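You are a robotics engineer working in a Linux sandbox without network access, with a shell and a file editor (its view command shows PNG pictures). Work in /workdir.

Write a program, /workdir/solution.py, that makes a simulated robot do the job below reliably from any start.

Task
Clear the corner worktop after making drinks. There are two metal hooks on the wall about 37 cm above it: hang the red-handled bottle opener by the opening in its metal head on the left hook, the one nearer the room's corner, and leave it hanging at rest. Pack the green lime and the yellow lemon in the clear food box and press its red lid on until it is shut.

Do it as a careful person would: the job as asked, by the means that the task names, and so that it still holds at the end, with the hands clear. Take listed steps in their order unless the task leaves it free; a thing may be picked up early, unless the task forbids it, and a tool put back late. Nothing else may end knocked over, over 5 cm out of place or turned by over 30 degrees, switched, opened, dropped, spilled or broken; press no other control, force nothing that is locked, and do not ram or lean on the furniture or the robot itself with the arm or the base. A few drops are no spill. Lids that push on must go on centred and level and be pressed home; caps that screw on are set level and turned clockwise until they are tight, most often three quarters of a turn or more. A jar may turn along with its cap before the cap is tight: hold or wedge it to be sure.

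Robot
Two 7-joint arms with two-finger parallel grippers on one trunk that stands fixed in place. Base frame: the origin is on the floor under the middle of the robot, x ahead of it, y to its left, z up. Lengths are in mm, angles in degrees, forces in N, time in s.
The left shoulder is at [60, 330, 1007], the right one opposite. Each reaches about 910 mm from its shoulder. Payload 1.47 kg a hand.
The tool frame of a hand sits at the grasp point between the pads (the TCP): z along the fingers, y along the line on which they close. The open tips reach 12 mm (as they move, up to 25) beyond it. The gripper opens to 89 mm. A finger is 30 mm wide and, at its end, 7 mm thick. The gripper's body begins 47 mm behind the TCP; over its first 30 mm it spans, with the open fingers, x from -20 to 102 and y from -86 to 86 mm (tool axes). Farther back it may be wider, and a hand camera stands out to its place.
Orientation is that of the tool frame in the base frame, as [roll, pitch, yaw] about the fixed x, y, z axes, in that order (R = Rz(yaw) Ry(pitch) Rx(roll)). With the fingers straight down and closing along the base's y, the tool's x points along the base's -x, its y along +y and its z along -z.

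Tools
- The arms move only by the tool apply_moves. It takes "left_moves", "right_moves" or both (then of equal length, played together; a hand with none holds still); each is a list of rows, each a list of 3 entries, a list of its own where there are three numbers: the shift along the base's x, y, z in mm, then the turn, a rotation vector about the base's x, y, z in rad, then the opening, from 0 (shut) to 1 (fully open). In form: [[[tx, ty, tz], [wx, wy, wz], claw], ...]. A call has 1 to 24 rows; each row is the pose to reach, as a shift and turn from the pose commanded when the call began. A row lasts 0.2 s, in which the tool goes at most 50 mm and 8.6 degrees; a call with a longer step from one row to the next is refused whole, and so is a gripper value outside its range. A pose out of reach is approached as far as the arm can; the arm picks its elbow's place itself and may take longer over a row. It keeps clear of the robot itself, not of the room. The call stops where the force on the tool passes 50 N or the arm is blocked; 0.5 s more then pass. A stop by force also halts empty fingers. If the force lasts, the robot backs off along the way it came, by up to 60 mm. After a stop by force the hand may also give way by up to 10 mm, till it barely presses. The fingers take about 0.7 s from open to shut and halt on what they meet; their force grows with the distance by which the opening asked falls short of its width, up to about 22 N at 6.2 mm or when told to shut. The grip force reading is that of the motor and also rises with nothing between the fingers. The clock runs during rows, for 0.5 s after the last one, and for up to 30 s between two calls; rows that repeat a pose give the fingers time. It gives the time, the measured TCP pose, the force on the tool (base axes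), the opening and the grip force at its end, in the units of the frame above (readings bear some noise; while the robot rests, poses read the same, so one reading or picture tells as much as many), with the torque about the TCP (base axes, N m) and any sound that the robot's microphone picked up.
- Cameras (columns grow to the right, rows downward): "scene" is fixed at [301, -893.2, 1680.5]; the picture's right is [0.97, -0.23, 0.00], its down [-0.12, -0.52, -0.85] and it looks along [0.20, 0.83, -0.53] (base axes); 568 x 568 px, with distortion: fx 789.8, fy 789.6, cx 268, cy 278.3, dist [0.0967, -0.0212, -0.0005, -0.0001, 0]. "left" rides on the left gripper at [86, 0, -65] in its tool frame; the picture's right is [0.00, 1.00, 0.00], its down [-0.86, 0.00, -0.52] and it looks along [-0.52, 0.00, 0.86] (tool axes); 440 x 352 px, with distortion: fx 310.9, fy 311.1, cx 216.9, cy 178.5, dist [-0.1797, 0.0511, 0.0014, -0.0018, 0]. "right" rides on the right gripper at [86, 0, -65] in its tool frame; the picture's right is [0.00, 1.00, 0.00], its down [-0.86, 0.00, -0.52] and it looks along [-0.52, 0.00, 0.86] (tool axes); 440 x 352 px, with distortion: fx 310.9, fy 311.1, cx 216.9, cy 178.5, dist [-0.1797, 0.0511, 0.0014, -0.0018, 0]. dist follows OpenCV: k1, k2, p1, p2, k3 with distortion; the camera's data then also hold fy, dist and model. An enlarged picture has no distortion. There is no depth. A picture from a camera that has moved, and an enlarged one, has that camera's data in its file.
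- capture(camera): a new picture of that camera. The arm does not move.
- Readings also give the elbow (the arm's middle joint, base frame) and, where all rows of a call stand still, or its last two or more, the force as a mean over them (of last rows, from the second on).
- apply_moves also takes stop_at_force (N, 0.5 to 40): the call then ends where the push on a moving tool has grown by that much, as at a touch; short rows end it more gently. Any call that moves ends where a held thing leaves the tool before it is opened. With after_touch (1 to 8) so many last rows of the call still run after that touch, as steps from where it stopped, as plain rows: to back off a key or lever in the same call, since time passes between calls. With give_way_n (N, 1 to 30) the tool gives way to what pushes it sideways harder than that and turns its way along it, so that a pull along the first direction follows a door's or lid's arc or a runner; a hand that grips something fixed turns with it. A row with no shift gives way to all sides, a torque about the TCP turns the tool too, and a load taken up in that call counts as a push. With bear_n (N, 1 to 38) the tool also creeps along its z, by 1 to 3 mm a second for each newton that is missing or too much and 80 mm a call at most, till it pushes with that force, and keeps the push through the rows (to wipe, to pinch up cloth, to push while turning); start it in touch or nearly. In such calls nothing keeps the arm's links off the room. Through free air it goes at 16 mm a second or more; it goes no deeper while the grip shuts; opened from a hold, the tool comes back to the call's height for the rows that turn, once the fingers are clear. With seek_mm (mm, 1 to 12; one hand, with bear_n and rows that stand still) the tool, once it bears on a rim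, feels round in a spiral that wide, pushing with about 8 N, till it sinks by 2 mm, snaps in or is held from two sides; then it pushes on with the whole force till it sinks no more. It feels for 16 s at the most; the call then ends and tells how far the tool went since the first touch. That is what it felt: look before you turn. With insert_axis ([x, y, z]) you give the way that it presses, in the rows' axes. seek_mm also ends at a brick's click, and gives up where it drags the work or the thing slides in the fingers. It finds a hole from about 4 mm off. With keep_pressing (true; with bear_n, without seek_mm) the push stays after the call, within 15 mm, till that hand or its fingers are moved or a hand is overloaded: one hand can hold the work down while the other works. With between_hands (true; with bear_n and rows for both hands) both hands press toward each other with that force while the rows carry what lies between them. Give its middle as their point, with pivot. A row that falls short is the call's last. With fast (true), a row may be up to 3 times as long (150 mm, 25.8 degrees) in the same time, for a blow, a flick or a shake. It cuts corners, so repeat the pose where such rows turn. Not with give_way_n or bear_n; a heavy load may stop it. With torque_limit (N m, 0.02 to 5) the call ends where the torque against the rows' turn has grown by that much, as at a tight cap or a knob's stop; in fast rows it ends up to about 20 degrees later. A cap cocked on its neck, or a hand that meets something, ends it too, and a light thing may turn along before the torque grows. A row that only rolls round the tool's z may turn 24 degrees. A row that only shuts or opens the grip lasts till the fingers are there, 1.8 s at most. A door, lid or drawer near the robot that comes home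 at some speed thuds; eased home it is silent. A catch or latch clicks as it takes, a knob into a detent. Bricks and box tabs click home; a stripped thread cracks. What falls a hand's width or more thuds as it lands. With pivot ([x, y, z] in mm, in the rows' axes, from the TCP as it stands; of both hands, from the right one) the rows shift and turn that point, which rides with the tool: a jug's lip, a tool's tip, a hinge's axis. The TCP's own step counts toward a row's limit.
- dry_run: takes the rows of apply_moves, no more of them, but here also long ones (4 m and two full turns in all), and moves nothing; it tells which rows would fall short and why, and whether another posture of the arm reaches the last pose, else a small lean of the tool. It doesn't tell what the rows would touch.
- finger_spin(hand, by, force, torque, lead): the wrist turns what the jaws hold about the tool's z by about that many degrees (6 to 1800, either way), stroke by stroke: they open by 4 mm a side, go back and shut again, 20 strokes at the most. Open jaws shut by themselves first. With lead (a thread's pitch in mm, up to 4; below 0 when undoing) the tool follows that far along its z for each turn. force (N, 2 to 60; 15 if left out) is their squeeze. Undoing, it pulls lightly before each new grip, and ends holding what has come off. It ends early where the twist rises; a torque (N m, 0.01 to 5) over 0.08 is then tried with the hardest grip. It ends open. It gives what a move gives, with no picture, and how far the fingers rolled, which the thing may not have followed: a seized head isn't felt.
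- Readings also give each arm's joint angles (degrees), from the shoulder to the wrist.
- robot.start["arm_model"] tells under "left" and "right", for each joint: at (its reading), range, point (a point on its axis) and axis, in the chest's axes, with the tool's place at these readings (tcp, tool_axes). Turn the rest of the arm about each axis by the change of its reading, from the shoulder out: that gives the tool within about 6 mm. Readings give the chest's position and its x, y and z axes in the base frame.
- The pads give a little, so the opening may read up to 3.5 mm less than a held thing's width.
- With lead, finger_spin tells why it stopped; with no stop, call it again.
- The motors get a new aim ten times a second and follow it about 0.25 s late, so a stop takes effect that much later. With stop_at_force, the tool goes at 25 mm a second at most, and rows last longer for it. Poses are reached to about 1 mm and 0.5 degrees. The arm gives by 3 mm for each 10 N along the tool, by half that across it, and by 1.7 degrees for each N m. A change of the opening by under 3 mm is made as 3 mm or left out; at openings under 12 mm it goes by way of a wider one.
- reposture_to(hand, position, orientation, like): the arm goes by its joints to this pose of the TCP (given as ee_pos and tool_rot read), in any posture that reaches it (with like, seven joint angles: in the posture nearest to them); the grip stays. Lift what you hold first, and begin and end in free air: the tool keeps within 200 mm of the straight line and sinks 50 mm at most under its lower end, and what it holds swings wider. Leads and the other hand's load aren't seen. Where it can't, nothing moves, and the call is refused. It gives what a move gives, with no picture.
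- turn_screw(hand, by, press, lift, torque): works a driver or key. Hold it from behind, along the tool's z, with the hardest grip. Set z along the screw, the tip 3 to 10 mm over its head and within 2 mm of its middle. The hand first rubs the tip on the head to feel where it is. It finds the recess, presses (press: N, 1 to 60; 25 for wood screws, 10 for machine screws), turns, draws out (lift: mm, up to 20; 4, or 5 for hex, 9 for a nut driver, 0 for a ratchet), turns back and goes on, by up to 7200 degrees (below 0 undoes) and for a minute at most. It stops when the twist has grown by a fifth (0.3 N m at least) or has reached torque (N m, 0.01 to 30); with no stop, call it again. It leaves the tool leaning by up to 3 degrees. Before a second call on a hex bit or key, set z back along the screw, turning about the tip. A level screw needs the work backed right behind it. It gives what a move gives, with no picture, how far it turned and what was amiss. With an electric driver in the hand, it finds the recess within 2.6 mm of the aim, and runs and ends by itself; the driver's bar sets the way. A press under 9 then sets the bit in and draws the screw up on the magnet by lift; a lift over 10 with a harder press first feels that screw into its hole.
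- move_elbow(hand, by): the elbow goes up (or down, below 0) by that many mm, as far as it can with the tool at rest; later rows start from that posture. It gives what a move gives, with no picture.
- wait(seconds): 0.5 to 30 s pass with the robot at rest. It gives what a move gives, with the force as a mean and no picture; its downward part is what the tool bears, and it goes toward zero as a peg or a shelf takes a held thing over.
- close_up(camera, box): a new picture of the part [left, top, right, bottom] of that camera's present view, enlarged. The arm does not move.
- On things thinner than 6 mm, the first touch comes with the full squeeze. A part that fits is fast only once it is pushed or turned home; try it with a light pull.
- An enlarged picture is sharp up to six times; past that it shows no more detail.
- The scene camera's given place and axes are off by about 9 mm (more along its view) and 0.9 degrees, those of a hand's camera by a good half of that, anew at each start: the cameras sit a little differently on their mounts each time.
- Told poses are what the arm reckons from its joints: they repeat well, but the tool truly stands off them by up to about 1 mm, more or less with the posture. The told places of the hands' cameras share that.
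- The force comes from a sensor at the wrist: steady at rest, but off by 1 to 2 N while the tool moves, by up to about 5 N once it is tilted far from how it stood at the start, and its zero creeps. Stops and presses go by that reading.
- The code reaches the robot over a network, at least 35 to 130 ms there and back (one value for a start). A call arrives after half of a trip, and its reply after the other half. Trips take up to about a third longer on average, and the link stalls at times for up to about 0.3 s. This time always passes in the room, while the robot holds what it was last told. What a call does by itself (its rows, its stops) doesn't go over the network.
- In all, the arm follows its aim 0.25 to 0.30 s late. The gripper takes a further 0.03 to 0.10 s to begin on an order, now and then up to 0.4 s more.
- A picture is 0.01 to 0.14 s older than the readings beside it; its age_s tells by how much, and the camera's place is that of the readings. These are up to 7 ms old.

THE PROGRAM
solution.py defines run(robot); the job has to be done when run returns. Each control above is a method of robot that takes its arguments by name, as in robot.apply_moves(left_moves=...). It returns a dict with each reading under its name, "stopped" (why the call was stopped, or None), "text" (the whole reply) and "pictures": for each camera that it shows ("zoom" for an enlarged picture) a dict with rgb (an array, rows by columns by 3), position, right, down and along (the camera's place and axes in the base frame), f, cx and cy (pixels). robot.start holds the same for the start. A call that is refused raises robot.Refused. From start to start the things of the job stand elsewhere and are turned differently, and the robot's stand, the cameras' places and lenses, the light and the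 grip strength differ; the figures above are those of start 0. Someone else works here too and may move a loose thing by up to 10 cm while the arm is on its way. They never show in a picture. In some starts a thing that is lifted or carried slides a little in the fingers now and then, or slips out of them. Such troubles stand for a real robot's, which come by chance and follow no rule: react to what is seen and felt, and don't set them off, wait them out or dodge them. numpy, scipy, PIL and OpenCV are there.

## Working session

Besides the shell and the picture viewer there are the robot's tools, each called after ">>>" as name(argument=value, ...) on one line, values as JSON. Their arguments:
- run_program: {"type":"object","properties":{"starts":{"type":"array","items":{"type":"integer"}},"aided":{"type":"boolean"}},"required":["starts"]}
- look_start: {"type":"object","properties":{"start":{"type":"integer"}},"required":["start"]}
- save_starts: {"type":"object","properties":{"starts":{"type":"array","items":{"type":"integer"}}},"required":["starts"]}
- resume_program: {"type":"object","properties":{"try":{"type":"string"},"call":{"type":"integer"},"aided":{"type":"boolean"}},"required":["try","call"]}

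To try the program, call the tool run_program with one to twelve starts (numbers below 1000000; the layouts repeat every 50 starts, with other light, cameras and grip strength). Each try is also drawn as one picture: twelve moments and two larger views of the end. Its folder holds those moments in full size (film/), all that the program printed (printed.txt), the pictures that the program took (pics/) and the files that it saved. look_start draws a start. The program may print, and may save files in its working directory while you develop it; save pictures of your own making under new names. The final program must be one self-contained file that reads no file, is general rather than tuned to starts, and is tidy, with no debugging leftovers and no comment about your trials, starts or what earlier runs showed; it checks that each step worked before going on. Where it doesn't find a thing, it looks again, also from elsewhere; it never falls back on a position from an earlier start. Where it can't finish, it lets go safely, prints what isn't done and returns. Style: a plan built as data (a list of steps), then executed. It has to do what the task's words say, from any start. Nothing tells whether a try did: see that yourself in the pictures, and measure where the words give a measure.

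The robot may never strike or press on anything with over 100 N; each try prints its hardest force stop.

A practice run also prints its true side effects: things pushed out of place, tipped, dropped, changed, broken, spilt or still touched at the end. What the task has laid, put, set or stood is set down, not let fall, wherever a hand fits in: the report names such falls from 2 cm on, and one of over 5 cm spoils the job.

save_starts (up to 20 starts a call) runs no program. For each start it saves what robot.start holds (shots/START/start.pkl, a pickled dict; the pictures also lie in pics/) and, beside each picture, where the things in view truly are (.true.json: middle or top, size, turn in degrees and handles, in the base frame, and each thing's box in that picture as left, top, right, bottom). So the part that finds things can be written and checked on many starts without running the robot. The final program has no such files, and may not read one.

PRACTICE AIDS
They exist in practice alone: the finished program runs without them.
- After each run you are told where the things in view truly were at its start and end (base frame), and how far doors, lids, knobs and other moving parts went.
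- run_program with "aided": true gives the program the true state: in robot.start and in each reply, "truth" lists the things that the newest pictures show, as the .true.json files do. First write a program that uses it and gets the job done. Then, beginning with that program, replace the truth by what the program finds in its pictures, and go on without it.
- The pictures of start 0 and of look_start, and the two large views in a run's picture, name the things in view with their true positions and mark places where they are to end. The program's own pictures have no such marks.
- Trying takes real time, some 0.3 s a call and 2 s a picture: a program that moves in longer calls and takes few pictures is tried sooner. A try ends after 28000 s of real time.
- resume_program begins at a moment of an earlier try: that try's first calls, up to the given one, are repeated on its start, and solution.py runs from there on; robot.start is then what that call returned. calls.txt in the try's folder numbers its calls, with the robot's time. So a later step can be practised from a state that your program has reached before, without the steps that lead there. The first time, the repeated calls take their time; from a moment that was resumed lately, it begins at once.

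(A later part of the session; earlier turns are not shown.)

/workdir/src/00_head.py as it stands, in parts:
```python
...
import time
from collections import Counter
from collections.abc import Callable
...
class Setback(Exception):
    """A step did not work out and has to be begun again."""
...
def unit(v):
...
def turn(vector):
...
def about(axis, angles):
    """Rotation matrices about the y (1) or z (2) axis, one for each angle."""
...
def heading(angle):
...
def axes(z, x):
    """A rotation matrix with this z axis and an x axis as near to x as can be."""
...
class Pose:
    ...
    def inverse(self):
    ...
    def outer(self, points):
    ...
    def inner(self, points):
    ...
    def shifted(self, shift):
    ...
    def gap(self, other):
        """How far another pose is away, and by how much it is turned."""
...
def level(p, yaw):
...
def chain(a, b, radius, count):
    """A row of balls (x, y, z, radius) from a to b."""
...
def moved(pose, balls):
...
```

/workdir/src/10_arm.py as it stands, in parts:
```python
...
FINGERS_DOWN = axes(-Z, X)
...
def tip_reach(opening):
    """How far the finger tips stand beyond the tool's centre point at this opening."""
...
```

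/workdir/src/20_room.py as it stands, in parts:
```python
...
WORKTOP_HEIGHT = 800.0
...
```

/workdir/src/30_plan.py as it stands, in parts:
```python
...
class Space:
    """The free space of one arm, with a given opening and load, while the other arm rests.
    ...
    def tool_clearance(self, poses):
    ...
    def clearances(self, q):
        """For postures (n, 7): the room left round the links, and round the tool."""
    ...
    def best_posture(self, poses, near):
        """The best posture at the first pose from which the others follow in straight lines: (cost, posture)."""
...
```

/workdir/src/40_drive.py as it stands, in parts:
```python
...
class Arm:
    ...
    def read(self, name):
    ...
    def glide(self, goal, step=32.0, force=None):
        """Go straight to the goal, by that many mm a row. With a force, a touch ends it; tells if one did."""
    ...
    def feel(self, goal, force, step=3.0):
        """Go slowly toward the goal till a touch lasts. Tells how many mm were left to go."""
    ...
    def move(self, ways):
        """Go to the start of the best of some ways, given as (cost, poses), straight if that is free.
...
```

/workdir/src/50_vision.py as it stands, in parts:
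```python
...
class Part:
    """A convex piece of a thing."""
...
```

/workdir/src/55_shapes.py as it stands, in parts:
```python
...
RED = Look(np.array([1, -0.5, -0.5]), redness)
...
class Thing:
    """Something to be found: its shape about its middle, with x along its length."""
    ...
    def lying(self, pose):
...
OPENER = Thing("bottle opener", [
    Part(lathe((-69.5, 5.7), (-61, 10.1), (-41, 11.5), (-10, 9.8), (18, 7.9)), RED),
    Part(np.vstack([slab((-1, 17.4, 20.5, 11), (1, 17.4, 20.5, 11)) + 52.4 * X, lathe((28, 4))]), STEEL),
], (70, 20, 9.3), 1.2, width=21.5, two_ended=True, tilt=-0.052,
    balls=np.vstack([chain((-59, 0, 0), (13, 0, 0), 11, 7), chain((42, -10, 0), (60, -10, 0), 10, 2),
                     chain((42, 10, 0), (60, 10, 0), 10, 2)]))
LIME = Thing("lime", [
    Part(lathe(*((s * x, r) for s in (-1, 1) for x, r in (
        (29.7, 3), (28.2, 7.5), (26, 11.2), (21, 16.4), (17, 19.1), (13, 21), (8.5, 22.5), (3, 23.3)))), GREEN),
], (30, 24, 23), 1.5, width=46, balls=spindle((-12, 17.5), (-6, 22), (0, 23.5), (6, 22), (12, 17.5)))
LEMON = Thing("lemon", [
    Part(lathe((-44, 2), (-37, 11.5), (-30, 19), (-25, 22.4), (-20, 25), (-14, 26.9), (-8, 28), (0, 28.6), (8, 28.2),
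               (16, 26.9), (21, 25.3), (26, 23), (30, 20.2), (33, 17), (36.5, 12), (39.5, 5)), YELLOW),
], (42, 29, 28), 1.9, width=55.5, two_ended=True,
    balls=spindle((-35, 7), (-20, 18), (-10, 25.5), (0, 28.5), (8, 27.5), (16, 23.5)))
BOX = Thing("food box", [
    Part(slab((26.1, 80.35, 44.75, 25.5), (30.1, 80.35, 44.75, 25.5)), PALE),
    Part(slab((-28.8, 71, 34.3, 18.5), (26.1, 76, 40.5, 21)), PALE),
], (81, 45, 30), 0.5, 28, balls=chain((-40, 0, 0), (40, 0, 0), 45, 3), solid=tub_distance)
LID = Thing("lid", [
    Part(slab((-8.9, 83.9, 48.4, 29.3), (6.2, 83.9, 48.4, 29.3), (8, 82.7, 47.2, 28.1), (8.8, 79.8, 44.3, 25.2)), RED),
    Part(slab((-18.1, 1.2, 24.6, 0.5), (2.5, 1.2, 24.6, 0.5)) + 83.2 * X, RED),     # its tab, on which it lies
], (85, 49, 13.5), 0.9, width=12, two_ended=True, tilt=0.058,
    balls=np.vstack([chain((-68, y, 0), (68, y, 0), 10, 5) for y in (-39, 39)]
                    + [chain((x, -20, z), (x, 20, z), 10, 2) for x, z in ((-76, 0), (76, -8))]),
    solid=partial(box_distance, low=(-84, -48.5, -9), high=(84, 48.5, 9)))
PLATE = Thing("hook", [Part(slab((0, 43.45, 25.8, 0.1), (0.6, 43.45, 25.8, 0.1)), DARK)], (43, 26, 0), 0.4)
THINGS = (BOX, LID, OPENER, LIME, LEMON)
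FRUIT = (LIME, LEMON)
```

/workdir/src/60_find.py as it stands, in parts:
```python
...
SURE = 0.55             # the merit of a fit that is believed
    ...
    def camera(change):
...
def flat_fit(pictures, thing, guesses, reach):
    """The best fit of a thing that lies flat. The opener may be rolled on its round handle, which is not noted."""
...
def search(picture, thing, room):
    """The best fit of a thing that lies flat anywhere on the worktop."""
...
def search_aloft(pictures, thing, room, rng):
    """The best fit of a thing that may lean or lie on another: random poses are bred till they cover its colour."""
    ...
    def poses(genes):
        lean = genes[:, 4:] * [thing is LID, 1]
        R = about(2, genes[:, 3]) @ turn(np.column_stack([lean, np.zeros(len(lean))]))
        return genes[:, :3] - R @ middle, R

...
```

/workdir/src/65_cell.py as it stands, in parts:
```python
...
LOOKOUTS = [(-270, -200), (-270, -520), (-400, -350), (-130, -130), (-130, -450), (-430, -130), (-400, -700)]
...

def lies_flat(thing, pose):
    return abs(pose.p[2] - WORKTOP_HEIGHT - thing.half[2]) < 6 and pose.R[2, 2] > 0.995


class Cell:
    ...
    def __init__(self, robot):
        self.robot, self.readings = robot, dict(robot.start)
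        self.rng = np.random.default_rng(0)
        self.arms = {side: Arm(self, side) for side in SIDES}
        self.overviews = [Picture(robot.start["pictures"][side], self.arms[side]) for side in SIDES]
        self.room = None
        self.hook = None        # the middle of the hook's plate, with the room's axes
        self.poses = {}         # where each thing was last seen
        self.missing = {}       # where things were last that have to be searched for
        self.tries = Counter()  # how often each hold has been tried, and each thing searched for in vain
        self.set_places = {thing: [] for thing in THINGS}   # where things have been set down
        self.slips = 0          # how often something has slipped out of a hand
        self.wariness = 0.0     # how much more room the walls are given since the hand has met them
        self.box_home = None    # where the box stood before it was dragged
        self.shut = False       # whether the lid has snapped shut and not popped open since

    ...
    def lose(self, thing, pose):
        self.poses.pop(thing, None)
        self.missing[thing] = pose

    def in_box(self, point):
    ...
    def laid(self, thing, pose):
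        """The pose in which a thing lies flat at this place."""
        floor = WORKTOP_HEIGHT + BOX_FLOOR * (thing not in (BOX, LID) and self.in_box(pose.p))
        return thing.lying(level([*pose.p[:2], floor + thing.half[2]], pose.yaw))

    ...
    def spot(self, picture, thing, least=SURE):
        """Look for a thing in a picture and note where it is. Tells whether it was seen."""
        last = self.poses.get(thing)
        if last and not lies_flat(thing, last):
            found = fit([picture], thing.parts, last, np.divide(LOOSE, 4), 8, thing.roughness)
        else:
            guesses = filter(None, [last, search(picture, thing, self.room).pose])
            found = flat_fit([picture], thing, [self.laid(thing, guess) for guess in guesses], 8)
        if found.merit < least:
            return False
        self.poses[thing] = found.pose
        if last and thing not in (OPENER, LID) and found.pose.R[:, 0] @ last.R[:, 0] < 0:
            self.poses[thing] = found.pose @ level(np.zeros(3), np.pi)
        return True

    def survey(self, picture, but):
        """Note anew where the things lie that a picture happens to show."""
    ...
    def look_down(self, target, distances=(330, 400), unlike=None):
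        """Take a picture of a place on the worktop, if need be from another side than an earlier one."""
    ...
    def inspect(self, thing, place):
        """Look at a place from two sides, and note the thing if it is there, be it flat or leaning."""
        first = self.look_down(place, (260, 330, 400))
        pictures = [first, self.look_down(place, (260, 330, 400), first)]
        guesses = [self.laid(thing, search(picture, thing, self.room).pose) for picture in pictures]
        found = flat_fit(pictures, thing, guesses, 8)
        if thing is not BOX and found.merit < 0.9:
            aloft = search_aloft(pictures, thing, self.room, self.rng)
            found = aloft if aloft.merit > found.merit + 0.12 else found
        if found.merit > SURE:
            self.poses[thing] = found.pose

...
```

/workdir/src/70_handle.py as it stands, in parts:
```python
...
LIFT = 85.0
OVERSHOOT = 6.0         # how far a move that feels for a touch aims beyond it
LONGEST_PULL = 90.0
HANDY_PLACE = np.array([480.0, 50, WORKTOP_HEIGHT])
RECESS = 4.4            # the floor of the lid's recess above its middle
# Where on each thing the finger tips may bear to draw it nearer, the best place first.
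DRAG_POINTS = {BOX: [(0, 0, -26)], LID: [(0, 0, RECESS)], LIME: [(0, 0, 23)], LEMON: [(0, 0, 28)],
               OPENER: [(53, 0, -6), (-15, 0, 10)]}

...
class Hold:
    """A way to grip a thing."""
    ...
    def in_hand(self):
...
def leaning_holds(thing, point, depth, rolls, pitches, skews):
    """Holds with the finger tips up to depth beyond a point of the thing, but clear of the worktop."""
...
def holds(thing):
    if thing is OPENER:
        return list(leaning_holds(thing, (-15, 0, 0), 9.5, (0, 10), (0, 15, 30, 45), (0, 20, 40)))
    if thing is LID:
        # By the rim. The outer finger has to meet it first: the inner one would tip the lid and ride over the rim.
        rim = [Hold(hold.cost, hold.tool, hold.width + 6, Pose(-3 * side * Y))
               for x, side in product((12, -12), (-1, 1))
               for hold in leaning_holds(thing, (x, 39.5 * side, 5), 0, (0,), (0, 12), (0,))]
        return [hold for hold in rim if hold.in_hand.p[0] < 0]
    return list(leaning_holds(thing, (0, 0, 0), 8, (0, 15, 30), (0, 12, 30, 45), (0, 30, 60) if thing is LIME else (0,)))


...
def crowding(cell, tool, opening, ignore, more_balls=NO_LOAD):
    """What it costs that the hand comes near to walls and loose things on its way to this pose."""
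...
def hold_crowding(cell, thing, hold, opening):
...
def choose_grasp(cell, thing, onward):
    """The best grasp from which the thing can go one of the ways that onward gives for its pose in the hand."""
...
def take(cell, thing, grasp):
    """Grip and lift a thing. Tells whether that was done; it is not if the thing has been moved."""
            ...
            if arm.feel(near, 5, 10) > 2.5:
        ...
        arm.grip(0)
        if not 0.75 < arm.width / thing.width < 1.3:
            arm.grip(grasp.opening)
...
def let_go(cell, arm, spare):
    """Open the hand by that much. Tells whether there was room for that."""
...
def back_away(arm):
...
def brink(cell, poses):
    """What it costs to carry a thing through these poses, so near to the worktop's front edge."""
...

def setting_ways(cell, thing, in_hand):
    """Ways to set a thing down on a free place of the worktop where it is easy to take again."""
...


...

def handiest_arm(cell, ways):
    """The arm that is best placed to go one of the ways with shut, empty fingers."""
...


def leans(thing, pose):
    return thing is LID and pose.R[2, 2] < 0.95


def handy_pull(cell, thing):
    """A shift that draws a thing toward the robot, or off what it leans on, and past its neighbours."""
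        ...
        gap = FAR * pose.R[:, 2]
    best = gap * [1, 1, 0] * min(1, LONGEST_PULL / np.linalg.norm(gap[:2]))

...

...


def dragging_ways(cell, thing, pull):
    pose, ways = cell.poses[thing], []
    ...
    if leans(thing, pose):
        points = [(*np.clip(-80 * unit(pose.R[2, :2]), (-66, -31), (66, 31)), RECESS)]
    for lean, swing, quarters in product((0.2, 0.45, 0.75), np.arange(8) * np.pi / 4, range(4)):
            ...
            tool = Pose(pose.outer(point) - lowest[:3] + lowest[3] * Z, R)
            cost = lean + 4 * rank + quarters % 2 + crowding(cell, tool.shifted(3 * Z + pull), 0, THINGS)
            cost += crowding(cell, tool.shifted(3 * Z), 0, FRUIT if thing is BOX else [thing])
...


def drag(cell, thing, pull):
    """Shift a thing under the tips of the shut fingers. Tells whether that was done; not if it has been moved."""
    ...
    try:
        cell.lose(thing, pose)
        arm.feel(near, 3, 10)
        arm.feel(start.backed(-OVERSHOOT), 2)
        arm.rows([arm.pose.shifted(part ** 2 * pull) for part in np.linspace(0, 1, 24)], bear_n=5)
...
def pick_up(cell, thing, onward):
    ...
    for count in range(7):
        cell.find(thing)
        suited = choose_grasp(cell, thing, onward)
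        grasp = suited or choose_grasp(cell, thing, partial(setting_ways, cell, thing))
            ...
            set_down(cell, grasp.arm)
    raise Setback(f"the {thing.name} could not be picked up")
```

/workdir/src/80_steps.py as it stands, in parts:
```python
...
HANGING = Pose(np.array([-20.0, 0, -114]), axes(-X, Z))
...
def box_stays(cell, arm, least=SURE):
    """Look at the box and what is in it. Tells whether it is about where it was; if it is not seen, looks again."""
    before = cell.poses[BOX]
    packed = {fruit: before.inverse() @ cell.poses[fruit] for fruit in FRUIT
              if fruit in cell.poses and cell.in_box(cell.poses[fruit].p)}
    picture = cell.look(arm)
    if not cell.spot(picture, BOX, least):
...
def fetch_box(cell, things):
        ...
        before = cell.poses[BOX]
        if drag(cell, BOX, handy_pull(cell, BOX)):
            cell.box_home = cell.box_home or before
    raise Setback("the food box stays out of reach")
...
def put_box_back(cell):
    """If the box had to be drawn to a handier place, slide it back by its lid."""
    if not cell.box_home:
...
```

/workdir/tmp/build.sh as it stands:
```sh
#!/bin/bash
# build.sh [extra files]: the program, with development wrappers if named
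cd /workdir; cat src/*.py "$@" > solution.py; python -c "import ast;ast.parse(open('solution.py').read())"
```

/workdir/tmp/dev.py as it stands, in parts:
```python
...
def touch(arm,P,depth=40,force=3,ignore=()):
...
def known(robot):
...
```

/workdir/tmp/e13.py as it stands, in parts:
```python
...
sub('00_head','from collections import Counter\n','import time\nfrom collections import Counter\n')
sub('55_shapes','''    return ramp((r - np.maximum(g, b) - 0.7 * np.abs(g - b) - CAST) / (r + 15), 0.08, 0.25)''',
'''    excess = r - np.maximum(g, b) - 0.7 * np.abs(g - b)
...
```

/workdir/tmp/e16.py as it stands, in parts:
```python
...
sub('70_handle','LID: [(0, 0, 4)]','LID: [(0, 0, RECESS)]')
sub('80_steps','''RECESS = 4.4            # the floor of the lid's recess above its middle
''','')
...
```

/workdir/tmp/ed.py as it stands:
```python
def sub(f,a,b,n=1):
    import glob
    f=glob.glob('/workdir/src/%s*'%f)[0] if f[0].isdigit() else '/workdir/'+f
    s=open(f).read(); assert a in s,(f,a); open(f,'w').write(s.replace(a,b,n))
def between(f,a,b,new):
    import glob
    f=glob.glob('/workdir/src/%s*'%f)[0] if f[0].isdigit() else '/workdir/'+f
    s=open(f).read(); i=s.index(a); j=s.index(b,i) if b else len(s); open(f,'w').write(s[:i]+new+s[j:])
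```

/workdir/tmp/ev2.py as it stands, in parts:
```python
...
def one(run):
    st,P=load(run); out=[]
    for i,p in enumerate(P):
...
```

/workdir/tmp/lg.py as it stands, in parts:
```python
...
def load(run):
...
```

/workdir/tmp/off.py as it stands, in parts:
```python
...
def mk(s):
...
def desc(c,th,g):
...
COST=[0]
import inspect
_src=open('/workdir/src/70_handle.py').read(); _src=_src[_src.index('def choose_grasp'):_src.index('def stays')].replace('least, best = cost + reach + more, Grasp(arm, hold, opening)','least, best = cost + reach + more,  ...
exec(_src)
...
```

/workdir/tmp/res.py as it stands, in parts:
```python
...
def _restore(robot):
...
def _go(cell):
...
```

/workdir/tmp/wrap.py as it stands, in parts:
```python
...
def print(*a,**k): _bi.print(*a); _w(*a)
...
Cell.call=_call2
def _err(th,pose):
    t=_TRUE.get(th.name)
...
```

```bash
cd /workdir/tmp; cat lg.py | head -30 | cut -c1-200; cat > e19.py <<'E'
from ed import *
sub('55_shapes','''PLATE = Thing(''','''UPTURNED = Thing("upturned lid", [Part(part.cloud * [1, -1, -1], RED) for part in LID.parts],
                 (85, 49, 8.8), 0.9, width=2.4, two_ended=True, balls=LID.balls * [1, -1, -1, 1], solid=LID.solid)
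PLATE = Thing(''')
sub('55_shapes','''FRUIT = (LIME, LEMON)''','''FRUIT = (LIME, LEMON)
LIDS = (LID, UPTURNED)''')
sub('60_find','[thing is LID, 1]','[thing in LIDS, 1]')
E
python e19.py; ./build.sh; cat > ev4.py <<'E'
from lg import *
import glob
from multiprocessing import Pool
def job(run):
    st,L=pickle.load(open(f'/workdir/runs/{run}/log.pkl','rb')); out=[]
    for i,l in enumerate(L):
        t=l['truth'].get('lid')
        if not t or l['held'] or not l['room'] or not 805<t['centre'][2]<816: continue
        pic=picture(st,l) ; room=Pose(*l['room'])
        m=[search(pic,th,room) for th in LIDS]
        if max(f.seen for f in m)<0.8 or max(f.merit for f in m)<.5: continue
        d=np.array(t['centre'])-pic.camera.p
        out.append((t['centre'][2]<810,m[0].merit,m[1].merit,np.linalg.norm(d),run,i))
    return out
runs=[r.split('/')[-1] for p in sys.argv[1:] for r in sorted(glob.glob('/workdir/runs/'+p))]
R=sum(Pool(2).map(job,runs),[]); a=np.array([r[:4] for r in R],float)
for f in (0,1):
    b=a[a[:,0]==f]; print('flipped' if f else 'upright',len(b),'own',np.percentile(b[:,1+f],[0,5,50]).round(2).tolist(),'other',np.percentile(b[:,2-f],[50,95,100]).round(2).tolist(),'diff',np.percentile(b[:,1+f]-b[:,2-f],[0,5,25,50]).round(2).tolist())
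for r in R:
    if r[1+int(r[0])]-r[2-int(r[0])]<0.02: print(r[0],'%.2f %.2f %.0f'%r[1:4],r[4:])
E
```

```text
import pickle,time,glob,sys,types
exec(''.join(open(f).read() for f in sorted(glob.glob('/workdir/src/*.py'))))
sys.path.insert(0,'/workdir/tmp'); import geo; from mont import mont
np.set_printoptions(precision=1,suppress=True,linewidth=170)
_s=open('/workdir/tmp/vz.py').read(); exec(_s[_s.index('def trueroom'):_s.index('MOUNTS=')]); exec(_s[_s.index('def rect('):])
BY={t.name:t for t in THINGS}
def load(run):
    st,L=pickle.load(open(glob.glob(f'/workdir/runs/{run}/log.pkl')[0],'rb')); P=[]
    final={e['side']:Pose(*e['mount']) for e in L}
    for e in L:
        a=FakeArm(e['side']); a.mount=final[e['side']]; p=a.pic(e['data'],e['readings']); p.truth=e['truth']; p.t=e['readings']['t']
        p.room=e['room'] and Pose(*e['room']); p.poses={BY[n]:Pose(*v) for n,v in e['poses'].items()}; p.held=e['held'] and (BY[e['held'][0]],Pose(*e['held'][1:])); P.append(p)
    return st,P
def tp(p,th):
    t=p.truth.get(th.name); return t and level(t['centre'],np.radians(t['yaw']))
def show(run,ids,cols=3,sc=1,g=0.7,overlay=True):
    st,P=load(run); ims=[]
    for i in ids:
        p=P[i]; items=[(t.parts,q) for t,q in p.poses.items()]+([(p.held[0].parts,p.tool@p.held[1])] if p.held else [])
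        im=draw(p,items if overlay else [],sc,g); cv2.putText(im,'#%d %s t=%.0f'%(i,p.arm.side,p.t),(3,12),0,0.45,(0,255,255)); ims.append(im)
    mont(ims,cols,'/workdir/tmp/m1.png',1)
if __name__=='__main__': show(sys.argv[1],eval('['+sys.argv[2]+']'),*(eval(a) for a in sys.argv[3:]))
```

```bash
cd /workdir/tmp; export OMP_NUM_THREADS=1; sed -i 's/^BY=.*/BY={t.name:t for t in THINGS+(UPTURNED,)}/' lg.py; sed -i 's/BY={t.name:t for t in THINGS}/BY={t.name:t for t in THINGS+(UPTURNED,)}/' res.py; python - <<'E'
s=open('ev4.py').read()
s=s.replace("st,L=pickle.load(open(f'/workdir/runs/{run}/log.pkl','rb')); out=[]","st,P=load(run); out=[]").replace("for i,l in enumerate(L):","for i,pic in enumerate(P[:45]):")
s=s.replace("l['truth']","pic.truth").replace("l['held']","pic.held").replace("not l['room']","not pic.room").replace("pic=picture(st,l) ; room=Pose(*l['room'])","room=pic.room")
open('ev4.py','w').write(s)
E
time python ev4.py '037*' '038*' '042*' '043*'
```

```text
upright 33 own [0.83, 0.85, 0.97] other [0.76, 0.84, 0.85] diff [0.08, 0.1, 0.13, 0.18]
flipped 68 own [0.84, 0.87, 0.94] other [0.83, 0.89, 0.91] diff [-0.05, 0.03, 0.08, 0.12]
True 0.89 0.86 324 ('043_start25', 11)
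True 0.89 0.85 324 ('043_start25', 19)
True 0.89 0.84 323 ('043_start25', 29)
real	0m51.037s
user	1m17.839s
sys	0m1.265s
```

```bash
cd /workdir/tmp; cat > e20.py <<'E'
from ed import *
sub('65_cell','''def lies_flat(thing, pose):''','''def shapes(thing):
    """The shapes in which a thing may be found."""
    return LIDS if thing in LIDS else (thing,)


def lies_flat(thing, pose):''')
sub('65_cell','''        self.missing[thing] = pose
''','''        self.missing[shapes(thing)[0]] = pose
''')
sub('65_cell','(thing not in (BOX, LID) and','(thing not in (BOX, *LIDS) and')
sub('65_cell','thing not in (OPENER, LID) and','thing not in (OPENER, *LIDS) and')
sub('65_cell','''self.set_places = {thing: [] for thing in THINGS}   #''','''self.set_places = defaultdict(list)     #''')
sub('00_head','import Counter','import Counter, defaultdict')
between('65_cell','''        guesses = [self.laid(thing, search(picture, thing, self.room).pose) for picture in pictures]''',None,'''        fits = [(flat_fit(pictures, shape, [self.laid(shape, search(picture, shape, self.room).pose)
                                            for picture in pictures], 8), shape, 0) for shape in shapes(thing)]
        if thing is not BOX and max(found.merit for found, _, _ in fits) < 0.9:
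            fits += [(search_aloft(pictures, shape, self.room, self.rng), shape, 0.12) for shape in shapes(thing)]
        found, shape, _ = max(fits, key=lambda entry: entry[0].merit - entry[2])
        if found.merit > SURE:
            self.poses[shape] = found.pose

    def find(self, thing):
        """Unless it is known where a thing is, look for it: first where it last was, then all over the worktop.

        Gives the shape in which it was found.
        """
        targets = [self.room.outer([x, y, 20]) for x, y in LOOKOUTS]
        if thing in self.missing:
            x, y, _ = self.room.inner(self.missing[thing].p)
            targets.insert(0, self.room.outer([min(x, -100), min(y, -100), 20]))
        while not (known := [shape for shape in shapes(thing) if shape in self.poses]):
            if not targets or self.tries[thing] > 2:
                self.tries[thing] += 1
                raise Setback(f"the {thing.name} is nowhere to be seen")
            picture = self.look_down(targets.pop(0))
            self.survey(picture, thing)
            found, shape = max(((search(picture, shape, self.room), shape) for shape in shapes(thing)),
                               key=lambda entry: entry[0].merit)
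            if found.merit > 0.92:
                self.spot(picture, shape)
            elif found.merit > 0.2:
                self.inspect(thing, found.pose.p)
        return known[0]
''')
sub('70_handle','LID: [(0, 0, RECESS)],','LID: [(0, 0, RECESS)], UPTURNED: [(0, 0, -3)],')
sub('70_handle',''' LIME: [(0, 0, 23)], LEMON: [(0, 0, 28)],
               OPENER''','''
               LIME: [(0, 0, 23)], LEMON: [(0, 0, 28)], OPENER''')
sub('70_handle','''    if thing is LID:
        # By the rim.''','''    if thing is UPTURNED:
        # By the tab, with the hand leaning toward its camera, so that it can swing far over to the other side.
        tab = [hold for y in (-3, 3) for hold in leaning_holds(thing, (83.2, y, 7), 0, (0,), (38,), (90,))
               if y * hold.tool.R[1, 2] < 0]
        return [hold for hold in tab if hold.tool.R[2, 0] < 0]
    if thing is LID:
        # By the rim.''')
sub('70_handle','if not 0.75 < arm.width / thing.width < 1.3:','if abs(arm.width - thing.width) > 0.28 * thing.width + 1:')
between('70_handle','''def setting_ways(''','''def handiest_arm(''','''def toppling(in_hand):
    """How the upturned lid is stood on its long edge, from lying, so that it falls over the right way up."""
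    side = -np.sign(in_hand.R[2, 1])
    return Pose(np.array([0, 25 * side, 39.5]), turn(np.radians(112) * side * X))


def slipping_out(tool):
    """Where the fingers go from under the toppling lid."""
    ahead = tool.R[:, 2] * [1, 1, 0]
    return Pose(tool.p - 100 * ahead, axes(ahead - Z, tool.R[:, 0]))


def setting_ways(cell, thing, in_hand):
    """Ways to set a thing down on a free place of the worktop where it is easy to take again."""
    places = []
    for x, y, yaw in product(range(-430, -150, 40), range(-650, -130, 40), np.arange(8) * np.pi / 4):
        pose = thing.lying(level(cell.room.outer([x, y, thing.half[2]]), yaw))
        free = cell.clearances(moved(pose, thing.balls), [thing])[1]
        if free > 20:
            cost = np.linalg.norm(pose.p - HANDY_PLACE) / 100 + max(60 - free, 0) / 20
            cost += (thing is OPENER) * (1 - np.cos(yaw - cell.room.yaw)) + (thing is UPTURNED) * brink(cell, [pose])
            cost += 2 * sum(pose.gap(other)[0] < 60 and pose.gap(other)[1] < 1 for other in cell.set_places[thing])
            places.append((cost, pose))
    ways = []
    for cost, pose in sorted(places, key=lambda place: place[0])[:160]:
        tool = (pose @ toppling(in_hand) if thing is UPTURNED else pose) @ in_hand.inverse()
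        poses = [tool.shifted(LIFT * Z), tool]
        if thing is UPTURNED:
            poses[1:] = [tool.shifted(25 * Z), slipping_out(tool)]
        ways.append((cost + crowding(cell, tool, thing.width + 16, [thing], moved(tool, WRIST_BALLS)), poses))
    return ways


def set_down(cell, arm):
    """Lower the load onto a free place, or where there is no way to one, straight down, and let go on touch."""
    thing = arm.held
    try:
        arm.move(setting_ways(cell, thing, arm.in_hand))
    except Setback:
        if not arm.held:
            raise
    height = (arm.pose @ arm.in_hand).p[2] - WORKTOP_HEIGHT - thing.half[2]
    arm.feel(arm.pose.shifted(-(height + 2 * OVERSHOOT) * Z), 2)
    let_go(cell, arm, 16)
    cell.poses[thing] = cell.laid(thing, cell.poses[thing])
    cell.set_places[thing].append(cell.poses[thing])
    if thing is UPTURNED:
        cell.lose(thing, cell.poses[thing])
        arm.glide(slipping_out(arm.pose), 8)
    back_away(arm)


''')
sub('70_handle','''HANDY_PLACE =''','''WRIST_BALLS = chain((0, 0, -165), (0, 0, -240), 46, 2)
HANDY_PLACE =''')
sub('70_handle','''    return thing is LID and pose.R[2, 2] < 0.95''','''    return thing in LIDS and pose.R[2, 2] < 0.95''')
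sub('70_handle','(-66, -31), (66, 31)), RECESS)]','(-66, -31), (66, 31)), points[0][2])]')
sub('70_handle','crowding(cell, tool.shifted(3 * Z + pull), 0, THINGS)','crowding(cell, tool.shifted(3 * Z + pull), 0, cell.poses)')
between('70_handle','''        cell.find(thing)
        suited =''','''    raise Setback(f"the {thing.name} could not''','''        shape = cell.find(thing)
        suited = shape is thing and choose_grasp(cell, thing, onward)
        grasp = suited or choose_grasp(cell, shape, partial(setting_ways, cell, shape))
        if grasp is None or count == 4:
            drag(cell, shape, handy_pull(cell, shape))
        elif take(cell, shape, grasp):
            if suited:
                return grasp.arm
            set_down(cell, grasp.arm)
''')
E
python e20.py; ./build.sh; cat > t20.py <<'E'
from off import *
print([(h.tool.p,h.tool.R[:,2].round(2).tolist(),h.tool.R[:,0].round(2).tolist(),h.cost) for h in holds(UPTURNED)])
k=mk(0).arms['left'].kin; print(k.points[-3:])
rng=np.random.default_rng(0)
for s in range(0,50,4):
    c=mk(s); c.poses[OPENER]=c.hook@HANGING; c.poses.pop(LIME,None); c.poses.pop(LEMON,None); c.poses.pop(LID)
    b=c.poses[BOX]
    for _ in range(50):
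        p=b.p+rng.uniform(110,200)*heading(rng.uniform(0,6.3)); r=c.room.inner(p); u=c.laid(UPTURNED,level(p,rng.uniform(0,6.3)))
        if -480<r[0]<-100 and r[1]<-100 and c.clearances(moved(u,UPTURNED.balls))[1]>2: break
    c.poses[UPTURNED]=u; t=time.time()
    g=choose_grasp(c,UPTURNED,partial(setting_ways,c,UPTURNED))
    cr=[round(hold_crowding(c,UPTURNED,h,24),1) for h in holds(UPTURNED)]
    w=setting_ways(c,UPTURNED,holds(UPTURNED)[0].in_hand)
    print(s,r.round(),desc(c,UPTURNED,g),'c%.1f'%COST[0],cr,'ways',sum(np.isfinite(x[0]) for x in w),'%.1fs'%(time.time()-t))
E
python t20.py
```

```text
[(array([ 83.2, -17.8,  25.9]), [0.0, 0.62, -0.79], [0.0, -0.79, -0.62], 5.9799999999999995), (array([ 83.2, -17.8,  25.9]), [-0.0, 0.62, -0.79], [0.0, -0.79, -0.62], np.float64(5.9799999999999995)), (array([83.2, 17.8, 25.9]), [-0.0, -0.62, -0.79], [0.0, 0.79, -0.62], 5.9799999999999995), (array([83.2, 17.8, 25.9]), [-0.0, -0.62, -0.79], [0.0, 0.79, -0.62], np.float64(5.9799999999999995))]
[[ -24.9   -0.   635.5]
 [-100.9    0.   732.5]
 [-100.9    0.   882.3]]
0 [-366. -244.   30.] NONE c0.0 [np.float64(2.2), np.float64(2.2), 0.0, 0.0] ways 68 12.7s
4 [-448. -531.   30.] NONE c0.0 [0.0, 0.0, 0.0, 0.0] ways 100 35.5s
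8 [-265. -590.   30.] NONE c0.0 [inf, inf, 0.0, 0.0] ways 68 6.9s
12 [-220. -331.   30.] NONE c0.0 [inf, inf, 0.0, 0.0] ways 82 0.3s
16 [-352. -443.   30.] NONE c0.0 [0.0, 0.0, 0.0, 0.0] ways 108 33.6s
20 [-397. -178.   30.] NONE c0.0 [0.0, 0.0, inf, inf] ways 98 8.0s
24 [-400. -296.   30.] NONE c0.0 [0.0, 0.0, inf, inf] ways 106 9.6s
28 [-328. -224.   30.] NONE c0.0 [0.0, 0.0, 0.0, 0.0] ways 65 7.4s
32 [-271. -149.   30.] NONE c0.0 [0.0, 0.0, inf, inf] ways 115 10.4s
36 [-251. -314.   30.] NONE c0.0 [0.0, 0.0, inf, inf] ways 114 10.5s
40 [-444. -395.   30.] NONE c0.0 [0.0, 0.0, inf, inf] ways 109 19.3s
44 [-243. -248.   30.] NONE c0.0 [inf, inf, 0.0, 0.0] ways 74 0.4s
48 [-226. -507.   30.] NONE c0.0 [0.0, 0.0, 0.0, 0.0] ways 98 9.7s
```

```bash
cd /workdir/tmp; cat > e21.py <<'E'
from ed import *
sub('70_handle','''        return [hold for hold in tab if hold.tool.R[2, 0] < 0]''','''        return [hold for hold in tab if hold.tool.R[2, 0] < 0][::2]''')
E
python e21.py; ./build.sh; cat > t21.py <<'E'
from off import *
print([h.tool.p for h in holds(UPTURNED)])
c=mk(0); c.poses={BOX:c.poses[BOX]}; h=holds(UPTURNED)[0]
for dz in (25,40,60):
  for side,arm in c.arms.items():
    sp=Space(arm,2.4,moved(h.in_hand,UPTURNED.balls)); out=[]
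    for yaw in np.arange(8)*np.pi/4:
        n=0
        for x,y in product((-390,-310,-230),(-550,-400,-250)):
            pose=level(c.room.outer([x,y,8.8]),yaw); tool=pose@toppling(h.in_hand)@h.in_hand.inverse()
            n+=np.isfinite(sp.best_posture([tool.shifted(LIFT*Z),tool.shifted(dz*Z),slipping_out(tool)],arm.q)[0])
        out.append((int(np.degrees(np.arctan2(tool.R[1,2],tool.R[0,2]))),int(n)))
    print(dz,side,out,tool.p[2]-800,tool.R[2], sp.tool_clearance([tool.shifted(LIFT*Z)]))
E
python t21.py
```

```text
[array([ 83.2, -17.8,  25.9]), array([83.2, 17.8, 25.9])]
25 left [(-90, 0), (-45, 0), (0, 0), (45, 0), (90, 0), (135, 0), (180, 0), (-135, 0)] 55.06948370423777 [ 1.   0.  -0.3] 17.1398296718952
25 right [(-90, 0), (-45, 0), (0, 0), (45, 0), (90, 0), (135, 0), (180, 0), (-135, 0)] 55.06948370423777 [ 1.   0.  -0.3] 17.1398296718952
40 left [(-90, 6), (-45, 6), (0, 5), (45, 9), (90, 5), (135, 1), (180, 0), (-135, 2)] 55.06948370423777 [ 1.   0.  -0.3] 17.1398296718952
40 right [(-90, 0), (-45, 4), (0, 9), (45, 4), (90, 9), (135, 6), (180, 0), (-135, 0)] 55.06948370423777 [ 1.   0.  -0.3] 17.1398296718952
60 left [(-90, 6), (-45, 6), (0, 6), (45, 9), (90, 5), (135, 1), (180, 0), (-135, 2)] 55.06948370423777 [ 1.   0.  -0.3] 17.1398296718952
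60 right [(-90, 0), (-45, 4), (0, 9), (45, 4), (90, 9), (135, 6), (180, 0), (-135, 0)] 55.06948370423777 [ 1.   0.  -0.3] 17.1398296718952
```

```bash
cd /workdir/tmp; cat > e22.py <<'E'
from ed import *
sub('70_handle','[tool.shifted(25 * Z), slipping_out(tool)]','[tool.shifted(40 * Z), slipping_out(tool)]')
E
python e22.py; ./build.sh; python t20.py | tail -13; cat > x4.py <<'E'
def _run(robot):
    c=_restore(robot); c.lose(LID,level([654,1,830],0))
    for a in c.arms.values(): a.aim=a.width
    _go(c)
E
grep -n " 3[01][0-9]\.[0-9] s" ../runs/043_start25/calls.txt | head -12;  python res.py 043_start25 "" tmp/x4.py 2>&1 | tail -1; python res.py 038_start25 "put the lid on" tmp/x4.py
```

```text
0 [-366. -244.   30.] l r0 t38 k0 o22 c12.6 [np.float64(2.2), 0.0] ways 68 7.0s
4 [-448. -531.   30.] r r0 t38 k0 o22 c8.9 [0.0, 0.0] ways 100 18.5s
8 [-265. -590.   30.] l r0 t38 k0 o22 c10.3 [inf, 0.0] ways 68 3.5s
12 [-220. -331.   30.] NONE c10.3 [inf, 0.0] ways 82 0.3s
16 [-352. -443.   30.] l r0 t38 k0 o22 c8.6 [0.0, 0.0] ways 108 19.1s
20 [-397. -178.   30.] l r0 t38 k0 o22 c11.7 [0.0, inf] ways 98 4.1s
24 [-400. -296.   30.] l r0 t38 k0 o22 c12.7 [0.0, inf] ways 106 4.9s
28 [-328. -224.   30.] l r0 t38 k0 o22 c10.8 [0.0, 0.0] ways 65 3.7s
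32 [-271. -149.   30.] l r0 t38 k0 o22 c11.3 [0.0, inf] ways 115 4.3s
36 [-251. -314.   30.] r r0 t38 k0 o22 c9.0 [0.0, inf] ways 114 4.7s
40 [-444. -395.   30.] l r0 t38 k0 o22 c8.8 [0.0, inf] ways 109 4.8s
44 [-243. -248.   30.] NONE c8.8 [inf, 0.0] ways 74 0.3s
48 [-226. -507.   30.] l r0 t38 k0 o22 c10.1 [0.0, 0.0] ways 98 4.7s
163:163 300.3 s apply_moves
164:164 302.6 s apply_moves
165:165 303.6 s apply_moves
166:166 305.2 s apply_moves
167:167 306.8 s wait
168:168 308.5 s apply_moves
169:169 310.1 s apply_moves
170:170 310.6 s capture
171:171 312.8 s apply_moves
172:172 313.2 s capture
173:173 315.4 s apply_moves
174:174 315.9 s capture
StopIteration
put the lid on call 149
```

>>> resume_program(try="043_start25", call=171, aided=true)

```text
start 25: the program ran to its end; ended at 1211 s after 437 calls; force stops 0; side effects: food box was pushed out of place; picture: runs/044_start25/film.png
truly, at the start (base frame, mm): bottle opener middle [774.0, 115.0, 812.0], turned -137.0 degrees; left corner hook top [903.0, 158.0, 1172.0], turned -90.0 degrees; lime middle [514.0, 266.0, 823.0], turned 93.0 degrees; food box middle [504.0, 50.0, 830.0], turned -99.0 degrees; lemon middle [815.0, -137.0, 828.0], turned -86.0 degrees; light switch middle [505.0, 440.0, 1236.0], turned to 6.0 degrees (shut -6.0, open 6.0)
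truly, at the end (base frame, mm): bottle opener middle [901.0, 157.0, 1108.0], turned -175.0 degrees; left corner hook top [903.0, 158.0, 1172.0], turned -90.0 degrees; lime middle [447.0, 84.0, 827.0], turned 2.0 degrees; food box middle [444.0, 52.0, 830.0], turned -94.0 degrees; lemon middle [442.0, 24.0, 833.0], turned -52.0 degrees; light switch middle [505.0, 440.0, 1236.0], turned to 6.0 degrees (shut -6.0, open 6.0)
truly, parts that move: light switch turns from -6 (shut) to 6 (open) degrees: 6 at the start, 6 to 6 on the way, 6 at the end
Setback: the lid could not be picked up.
Setback: the lid could not be picked up.
Setback: the lid could not be picked up.
Setback: the lid could not be picked up.
Setback: the lid could not be picked up.
Setback: the lid could not be picked up.
Not done: put the lid on
Not done: press the lid shut
Not done: put the food box back
END real 1212s
```

```bash
cd /workdir/tmp; grep -v "grasp .* None" ../runs/044_start25/dev.txt | cut -c1-140 | head -24;  python lg.py 044_start25 1,2,3,5 4 1.0 0.8 1 2>&1 | tail -2
```

```text
 312.8 STEP put the lid on (real 43s, call 149)
 314.2 #0 upturned lid seen 0.96/1.00 [654. -0.9 809.2] 
 314.2 DRAG upturned lid [-37.5 15.2 0. ]
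 320.9 #1 upturned lid seen 0.99/0.72 [654.4 -1.5 808.1] moved 1 
 330.8 feel left 6.4 [-0.3 -1. 6.3] [657.3 7.1 832.5] [-0.7 0.2 0.5]
 336.2 bear 5 [622.3 21.5 832.6] [0.6 -0.9 5.2]
 343.4 #2 upturned lid seen 0.98/1.00 [624.7 12.6 809.2] 
 343.4 DRAG upturned lid [-15.8 37.3 0. ]
 349.2 #3 upturned lid seen 0.99/0.73 [624.7 13.5 808.1] moved 1 
 360.4 feel left 6.4 [-0.2 -0.9 6.3] [628.2 20.7 832.6] [-0.2 0.1 0.1]
 365.8 bear 5 [612.8 57.4 832.7] [-0.1 -1.7 3.9]
 374.9 #4 upturned lid seen 0.98/1.00 [612.7 46.3 809.2] 
 374.9 DRAG upturned lid [-84.4 3.7 0. ]
 381.2 #5 upturned lid seen 1.00/0.70 [612.5 45.7 807.9] moved 1 
 386.4 feel left 2.1 [1.4 0.2 1.5] [614. 45. 882.6] [-0.4 0.1 0.5]
 392.0 feel left 6.6 [-0.1 -1.6 6.4] [613. 54.4 832.6] [-0.8 -0.2 0.4]
 397.4 bear 5 [531.5 58.3 832.8] [2.4 0. 5.5]
 405.0 #6 food box seen 0.99/1.00 [457.8 50.9 829.5] moved 48 
 405.0 #6 lime seen 0.95/1.00 [464.1 81.8 827. ] moved 49 
 405.0 #6 lemon seen 0.97/1.00 [456.4 20.4 831.9] moved 44 
 410.2 #8 inspect lid 0.70 None
 410.2 DRAG upturned lid [-6.7 -7.8 0. ]
 417.5 #9 upturned lid seen 0.89/0.89 [550.8 53.9 808.8] moved 2 
 417.5 DRAG upturned lid [-5.8 -8.5 0. ]
```

View /workdir/tmp/m1.png

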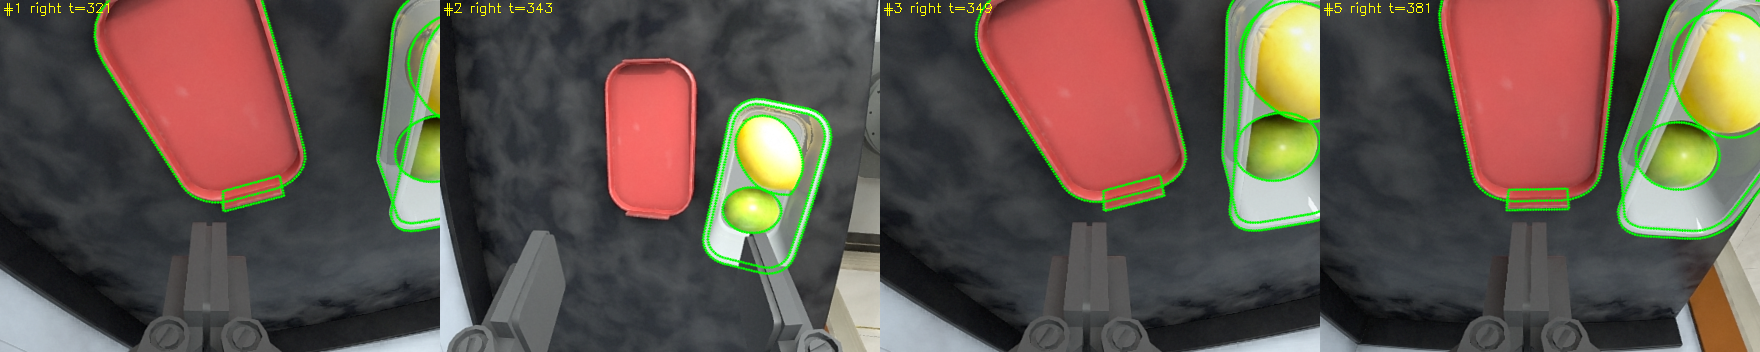

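```bash
cd /workdir/tmp; cat > e23.py <<'E'
from ed import *
between('70_handle','''        # By the tab, with''','''    if thing is LID:
        # By the rim.''','''        # By the tab. A hand that leans toward its camera can turn the lid over; an upright one can only move it.
        tips = [(cost, level([83.2, 3 * side, 1 + 9 * lean], side * np.pi / 2) @ Pose(np.zeros(3), about(1, lean)))
                for side in (-1, 1) for cost, lean in ((0, 0.66), (10, 0))]
        return [Hold(cost, tip @ Pose(tip_reach(0) * Z, FINGERS_DOWN), thing.width, Pose(np.zeros(3))) for cost, tip in tips]
''')
sub('70_handle','''    side = -np.sign(in_hand.R[2, 1])
    return Pose(np.array([0, 25 * side, 39.5]), turn(np.radians(112) * side * X))''','''    side = -np.round(in_hand.R[2, 1])
    return Pose(np.array([0, 25 * side, 39.5 * abs(side)]), turn(np.radians(112) * side * X))''')
sub('70_handle','''            cost += (thing is OPENER) * (1 - np.cos(yaw - cell.room.yaw)) + (thing is UPTURNED) * brink(cell, [pose])
''','''            if thing is OPENER:
                cost += 1 - np.cos(yaw - cell.room.yaw)
            if thing is UPTURNED:
                cost += brink(cell, [pose]) + 3 * np.cos(yaw) ** 2 + max(140 - free, 0) / 30
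''')
sub('70_handle','place[0])[:160]','place[0])[:96]')
between('70_handle','''    best = gap * [1, 1, 0] * min(1''','''def dragging_ways(''','''    best = unit(gap * [1, 1, 0]) * np.clip(np.linalg.norm(gap[:2]), 40, LONGEST_PULL)
    own = [thing, *FRUIT] if thing is BOX else [thing]
    least = min(cell.clearances(moved(pose, thing.balls), own)[1], 3) - 1

    def cost(pull):
        swept = np.array([moved(pose.shifted(part * pull), thing.balls) for part in (0.25, 0.5, 0.75, 1)])
        walls, loose = cell.clearances(swept + [0, 0, 25, 0], cell.poses)[0], cell.clearances(swept, own)[1]
        return (np.linalg.norm(pull - best) / np.linalg.norm(best) + max(20 - walls, 0) / 10 + max(15 - loose, 0) / 10
                + 10 * (loose < least) + min(brink(cell, [pose.shifted(pull)]) / 3, 20))

    return min((part * about(2, swing) @ best for part in (1, 0.7, 0.45) for swing in np.arange(16) * np.pi / 8), key=cost)


''')
sub('70_handle','''    try:
        cell.lose(thing, pose)
        arm.feel(near''','''    if thing in (BOX, *LIDS):
        cell.box_home = cell.box_home or cell.poses.get(BOX)
    try:
        cell.lose(thing, pose)
        arm.feel(near''')
sub('80_steps','''        before = cell.poses[BOX]
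        if drag(cell, BOX, handy_pull(cell, BOX)):
            cell.box_home = cell.box_home or before
''','''        drag(cell, BOX, handy_pull(cell, BOX))
''')
sub('65_cell','# where the box stood before it was dragged','# where the box stood before it or its lid was dragged')
sub('80_steps','''"""If the box had to be drawn to a handier place, slide''','''"""If the box has been drawn or pushed from its place, slide''')
E
python e23.py; ./build.sh; python t20.py | cut -c1-250; sed -i 's/^def _err(th,pose):/def _err(th,pose):\n    if th is UPTURNED: th=LID/' wrap.py; python res.py 038_start25 "put the lid on" tmp/x4.py
```

```text
[(array([ 83.2, -17.6,  25.7]), [-0.0, 0.61, -0.79], [0.0, -0.79, -0.61], 0), (array([83.2, -3. , 24.8]), [0.0, 0.0, -1.0], [0.0, -1.0, 0.0], 10), (array([83.2, 17.6, 25.7]), [-0.0, -0.61, -0.79], [0.0, 0.79, -0.61], 0), (array([83.2,  3. , 24.8]), [
[[ -24.9   -0.   635.5]
 [-100.9    0.   732.5]
 [-100.9    0.   882.3]]
0 [-366. -244.   30.] l r0 t38 k0 o22 c8.1 [np.float64(2.1), 0.0, 0.0, 0.0] ways 40 3.1s
4 [-448. -531.   30.] l r0 t38 k0 o22 c4.2 [0.0, 0.0, 0.0, 0.0] ways 48 10.2s
8 [-265. -590.   30.] l r0 t38 k0 o22 c6.7 [inf, 0.0, 0.0, 0.0] ways 51 3.4s
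12 [-220. -331.   30.] l r0 t0 k0 o22 c13.1 [inf, 0.0, 0.0, 0.0] ways 51 1.1s
16 [-352. -443.   30.] l r0 t38 k0 o22 c3.5 [0.0, 0.0, 0.0, 0.0] ways 48 9.7s
20 [-397. -178.   30.] l r0 t38 k0 o22 c7.1 [0.0, 0.0, inf, 0.0] ways 50 3.6s
24 [-400. -296.   30.] l r0 t38 k0 o22 c8.3 [0.0, 0.0, inf, 0.0] ways 47 4.3s
28 [-328. -224.   30.] l r0 t38 k0 o22 c6.6 [0.0, 0.0, 0.0, 0.0] ways 40 2.3s
32 [-271. -149.   30.] l r0 t38 k0 o22 c7.1 [0.0, 0.0, inf, inf] ways 70 4.3s
36 [-251. -314.   30.] r r0 t38 k0 o22 c4.3 [0.0, 0.0, inf, 0.0] ways 69 1.3s
40 [-444. -395.   30.] l r0 t38 k0 o22 c4.5 [0.0, 0.0, inf, 0.0] ways 64 4.5s
44 [-243. -248.   30.] r r0 t0 k0 o22 c13.5 [inf, 0.0, 0.0, 0.0] ways 38 1.2s
48 [-226. -507.   30.] l r0 t38 k0 o22 c6.0 [0.0, 0.0, 0.0, 0.0] ways 60 3.7s
put the lid on call 149
```

>>> resume_program(try="043_start25", call=171, aided=true)

```text
start 25: the program ran to its end; ended at 904 s after 328 calls; force stops 0; side effects: none; picture: runs/045_start25/film.png
truly, at the start (base frame, mm): bottle opener middle [774.0, 115.0, 812.0], turned -137.0 degrees; left corner hook top [903.0, 158.0, 1172.0], turned -90.0 degrees; lime middle [514.0, 266.0, 823.0], turned 93.0 degrees; food box middle [504.0, 50.0, 830.0], turned -99.0 degrees; lemon middle [815.0, -137.0, 828.0], turned -86.0 degrees; light switch middle [505.0, 440.0, 1236.0], turned to 6.0 degrees (shut -6.0, open 6.0)
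truly, at the end (base frame, mm): bottle opener middle [901.0, 157.0, 1108.0], turned -175.0 degrees; left corner hook top [903.0, 158.0, 1172.0], turned -90.0 degrees; lime middle [510.0, 81.0, 827.0], turned -3.0 degrees; food box middle [504.0, 50.0, 830.0], turned -99.0 degrees; lemon middle [499.0, 22.0, 833.0], turned -56.0 degrees; light switch middle [505.0, 440.0, 1236.0], turned to 6.0 degrees (shut -6.0, open 6.0)
truly, parts that move: light switch turns from -6 (shut) to 6 (open) degrees: 6 at the start, 6 to 6 on the way, 6 at the end
Setback: the fingers did not catch the upturned lid.
Setback: the left hand does not reach that far.
Setback: the fingers did not catch the upturned lid.
Setback: the lid could not be picked up.
Setback: the fingers did not catch the lid.
Setback: the fingers did not catch the lid.
Not done: put the lid on
Not done: press the lid shut
Not done: put the food box back
END real 581s
```

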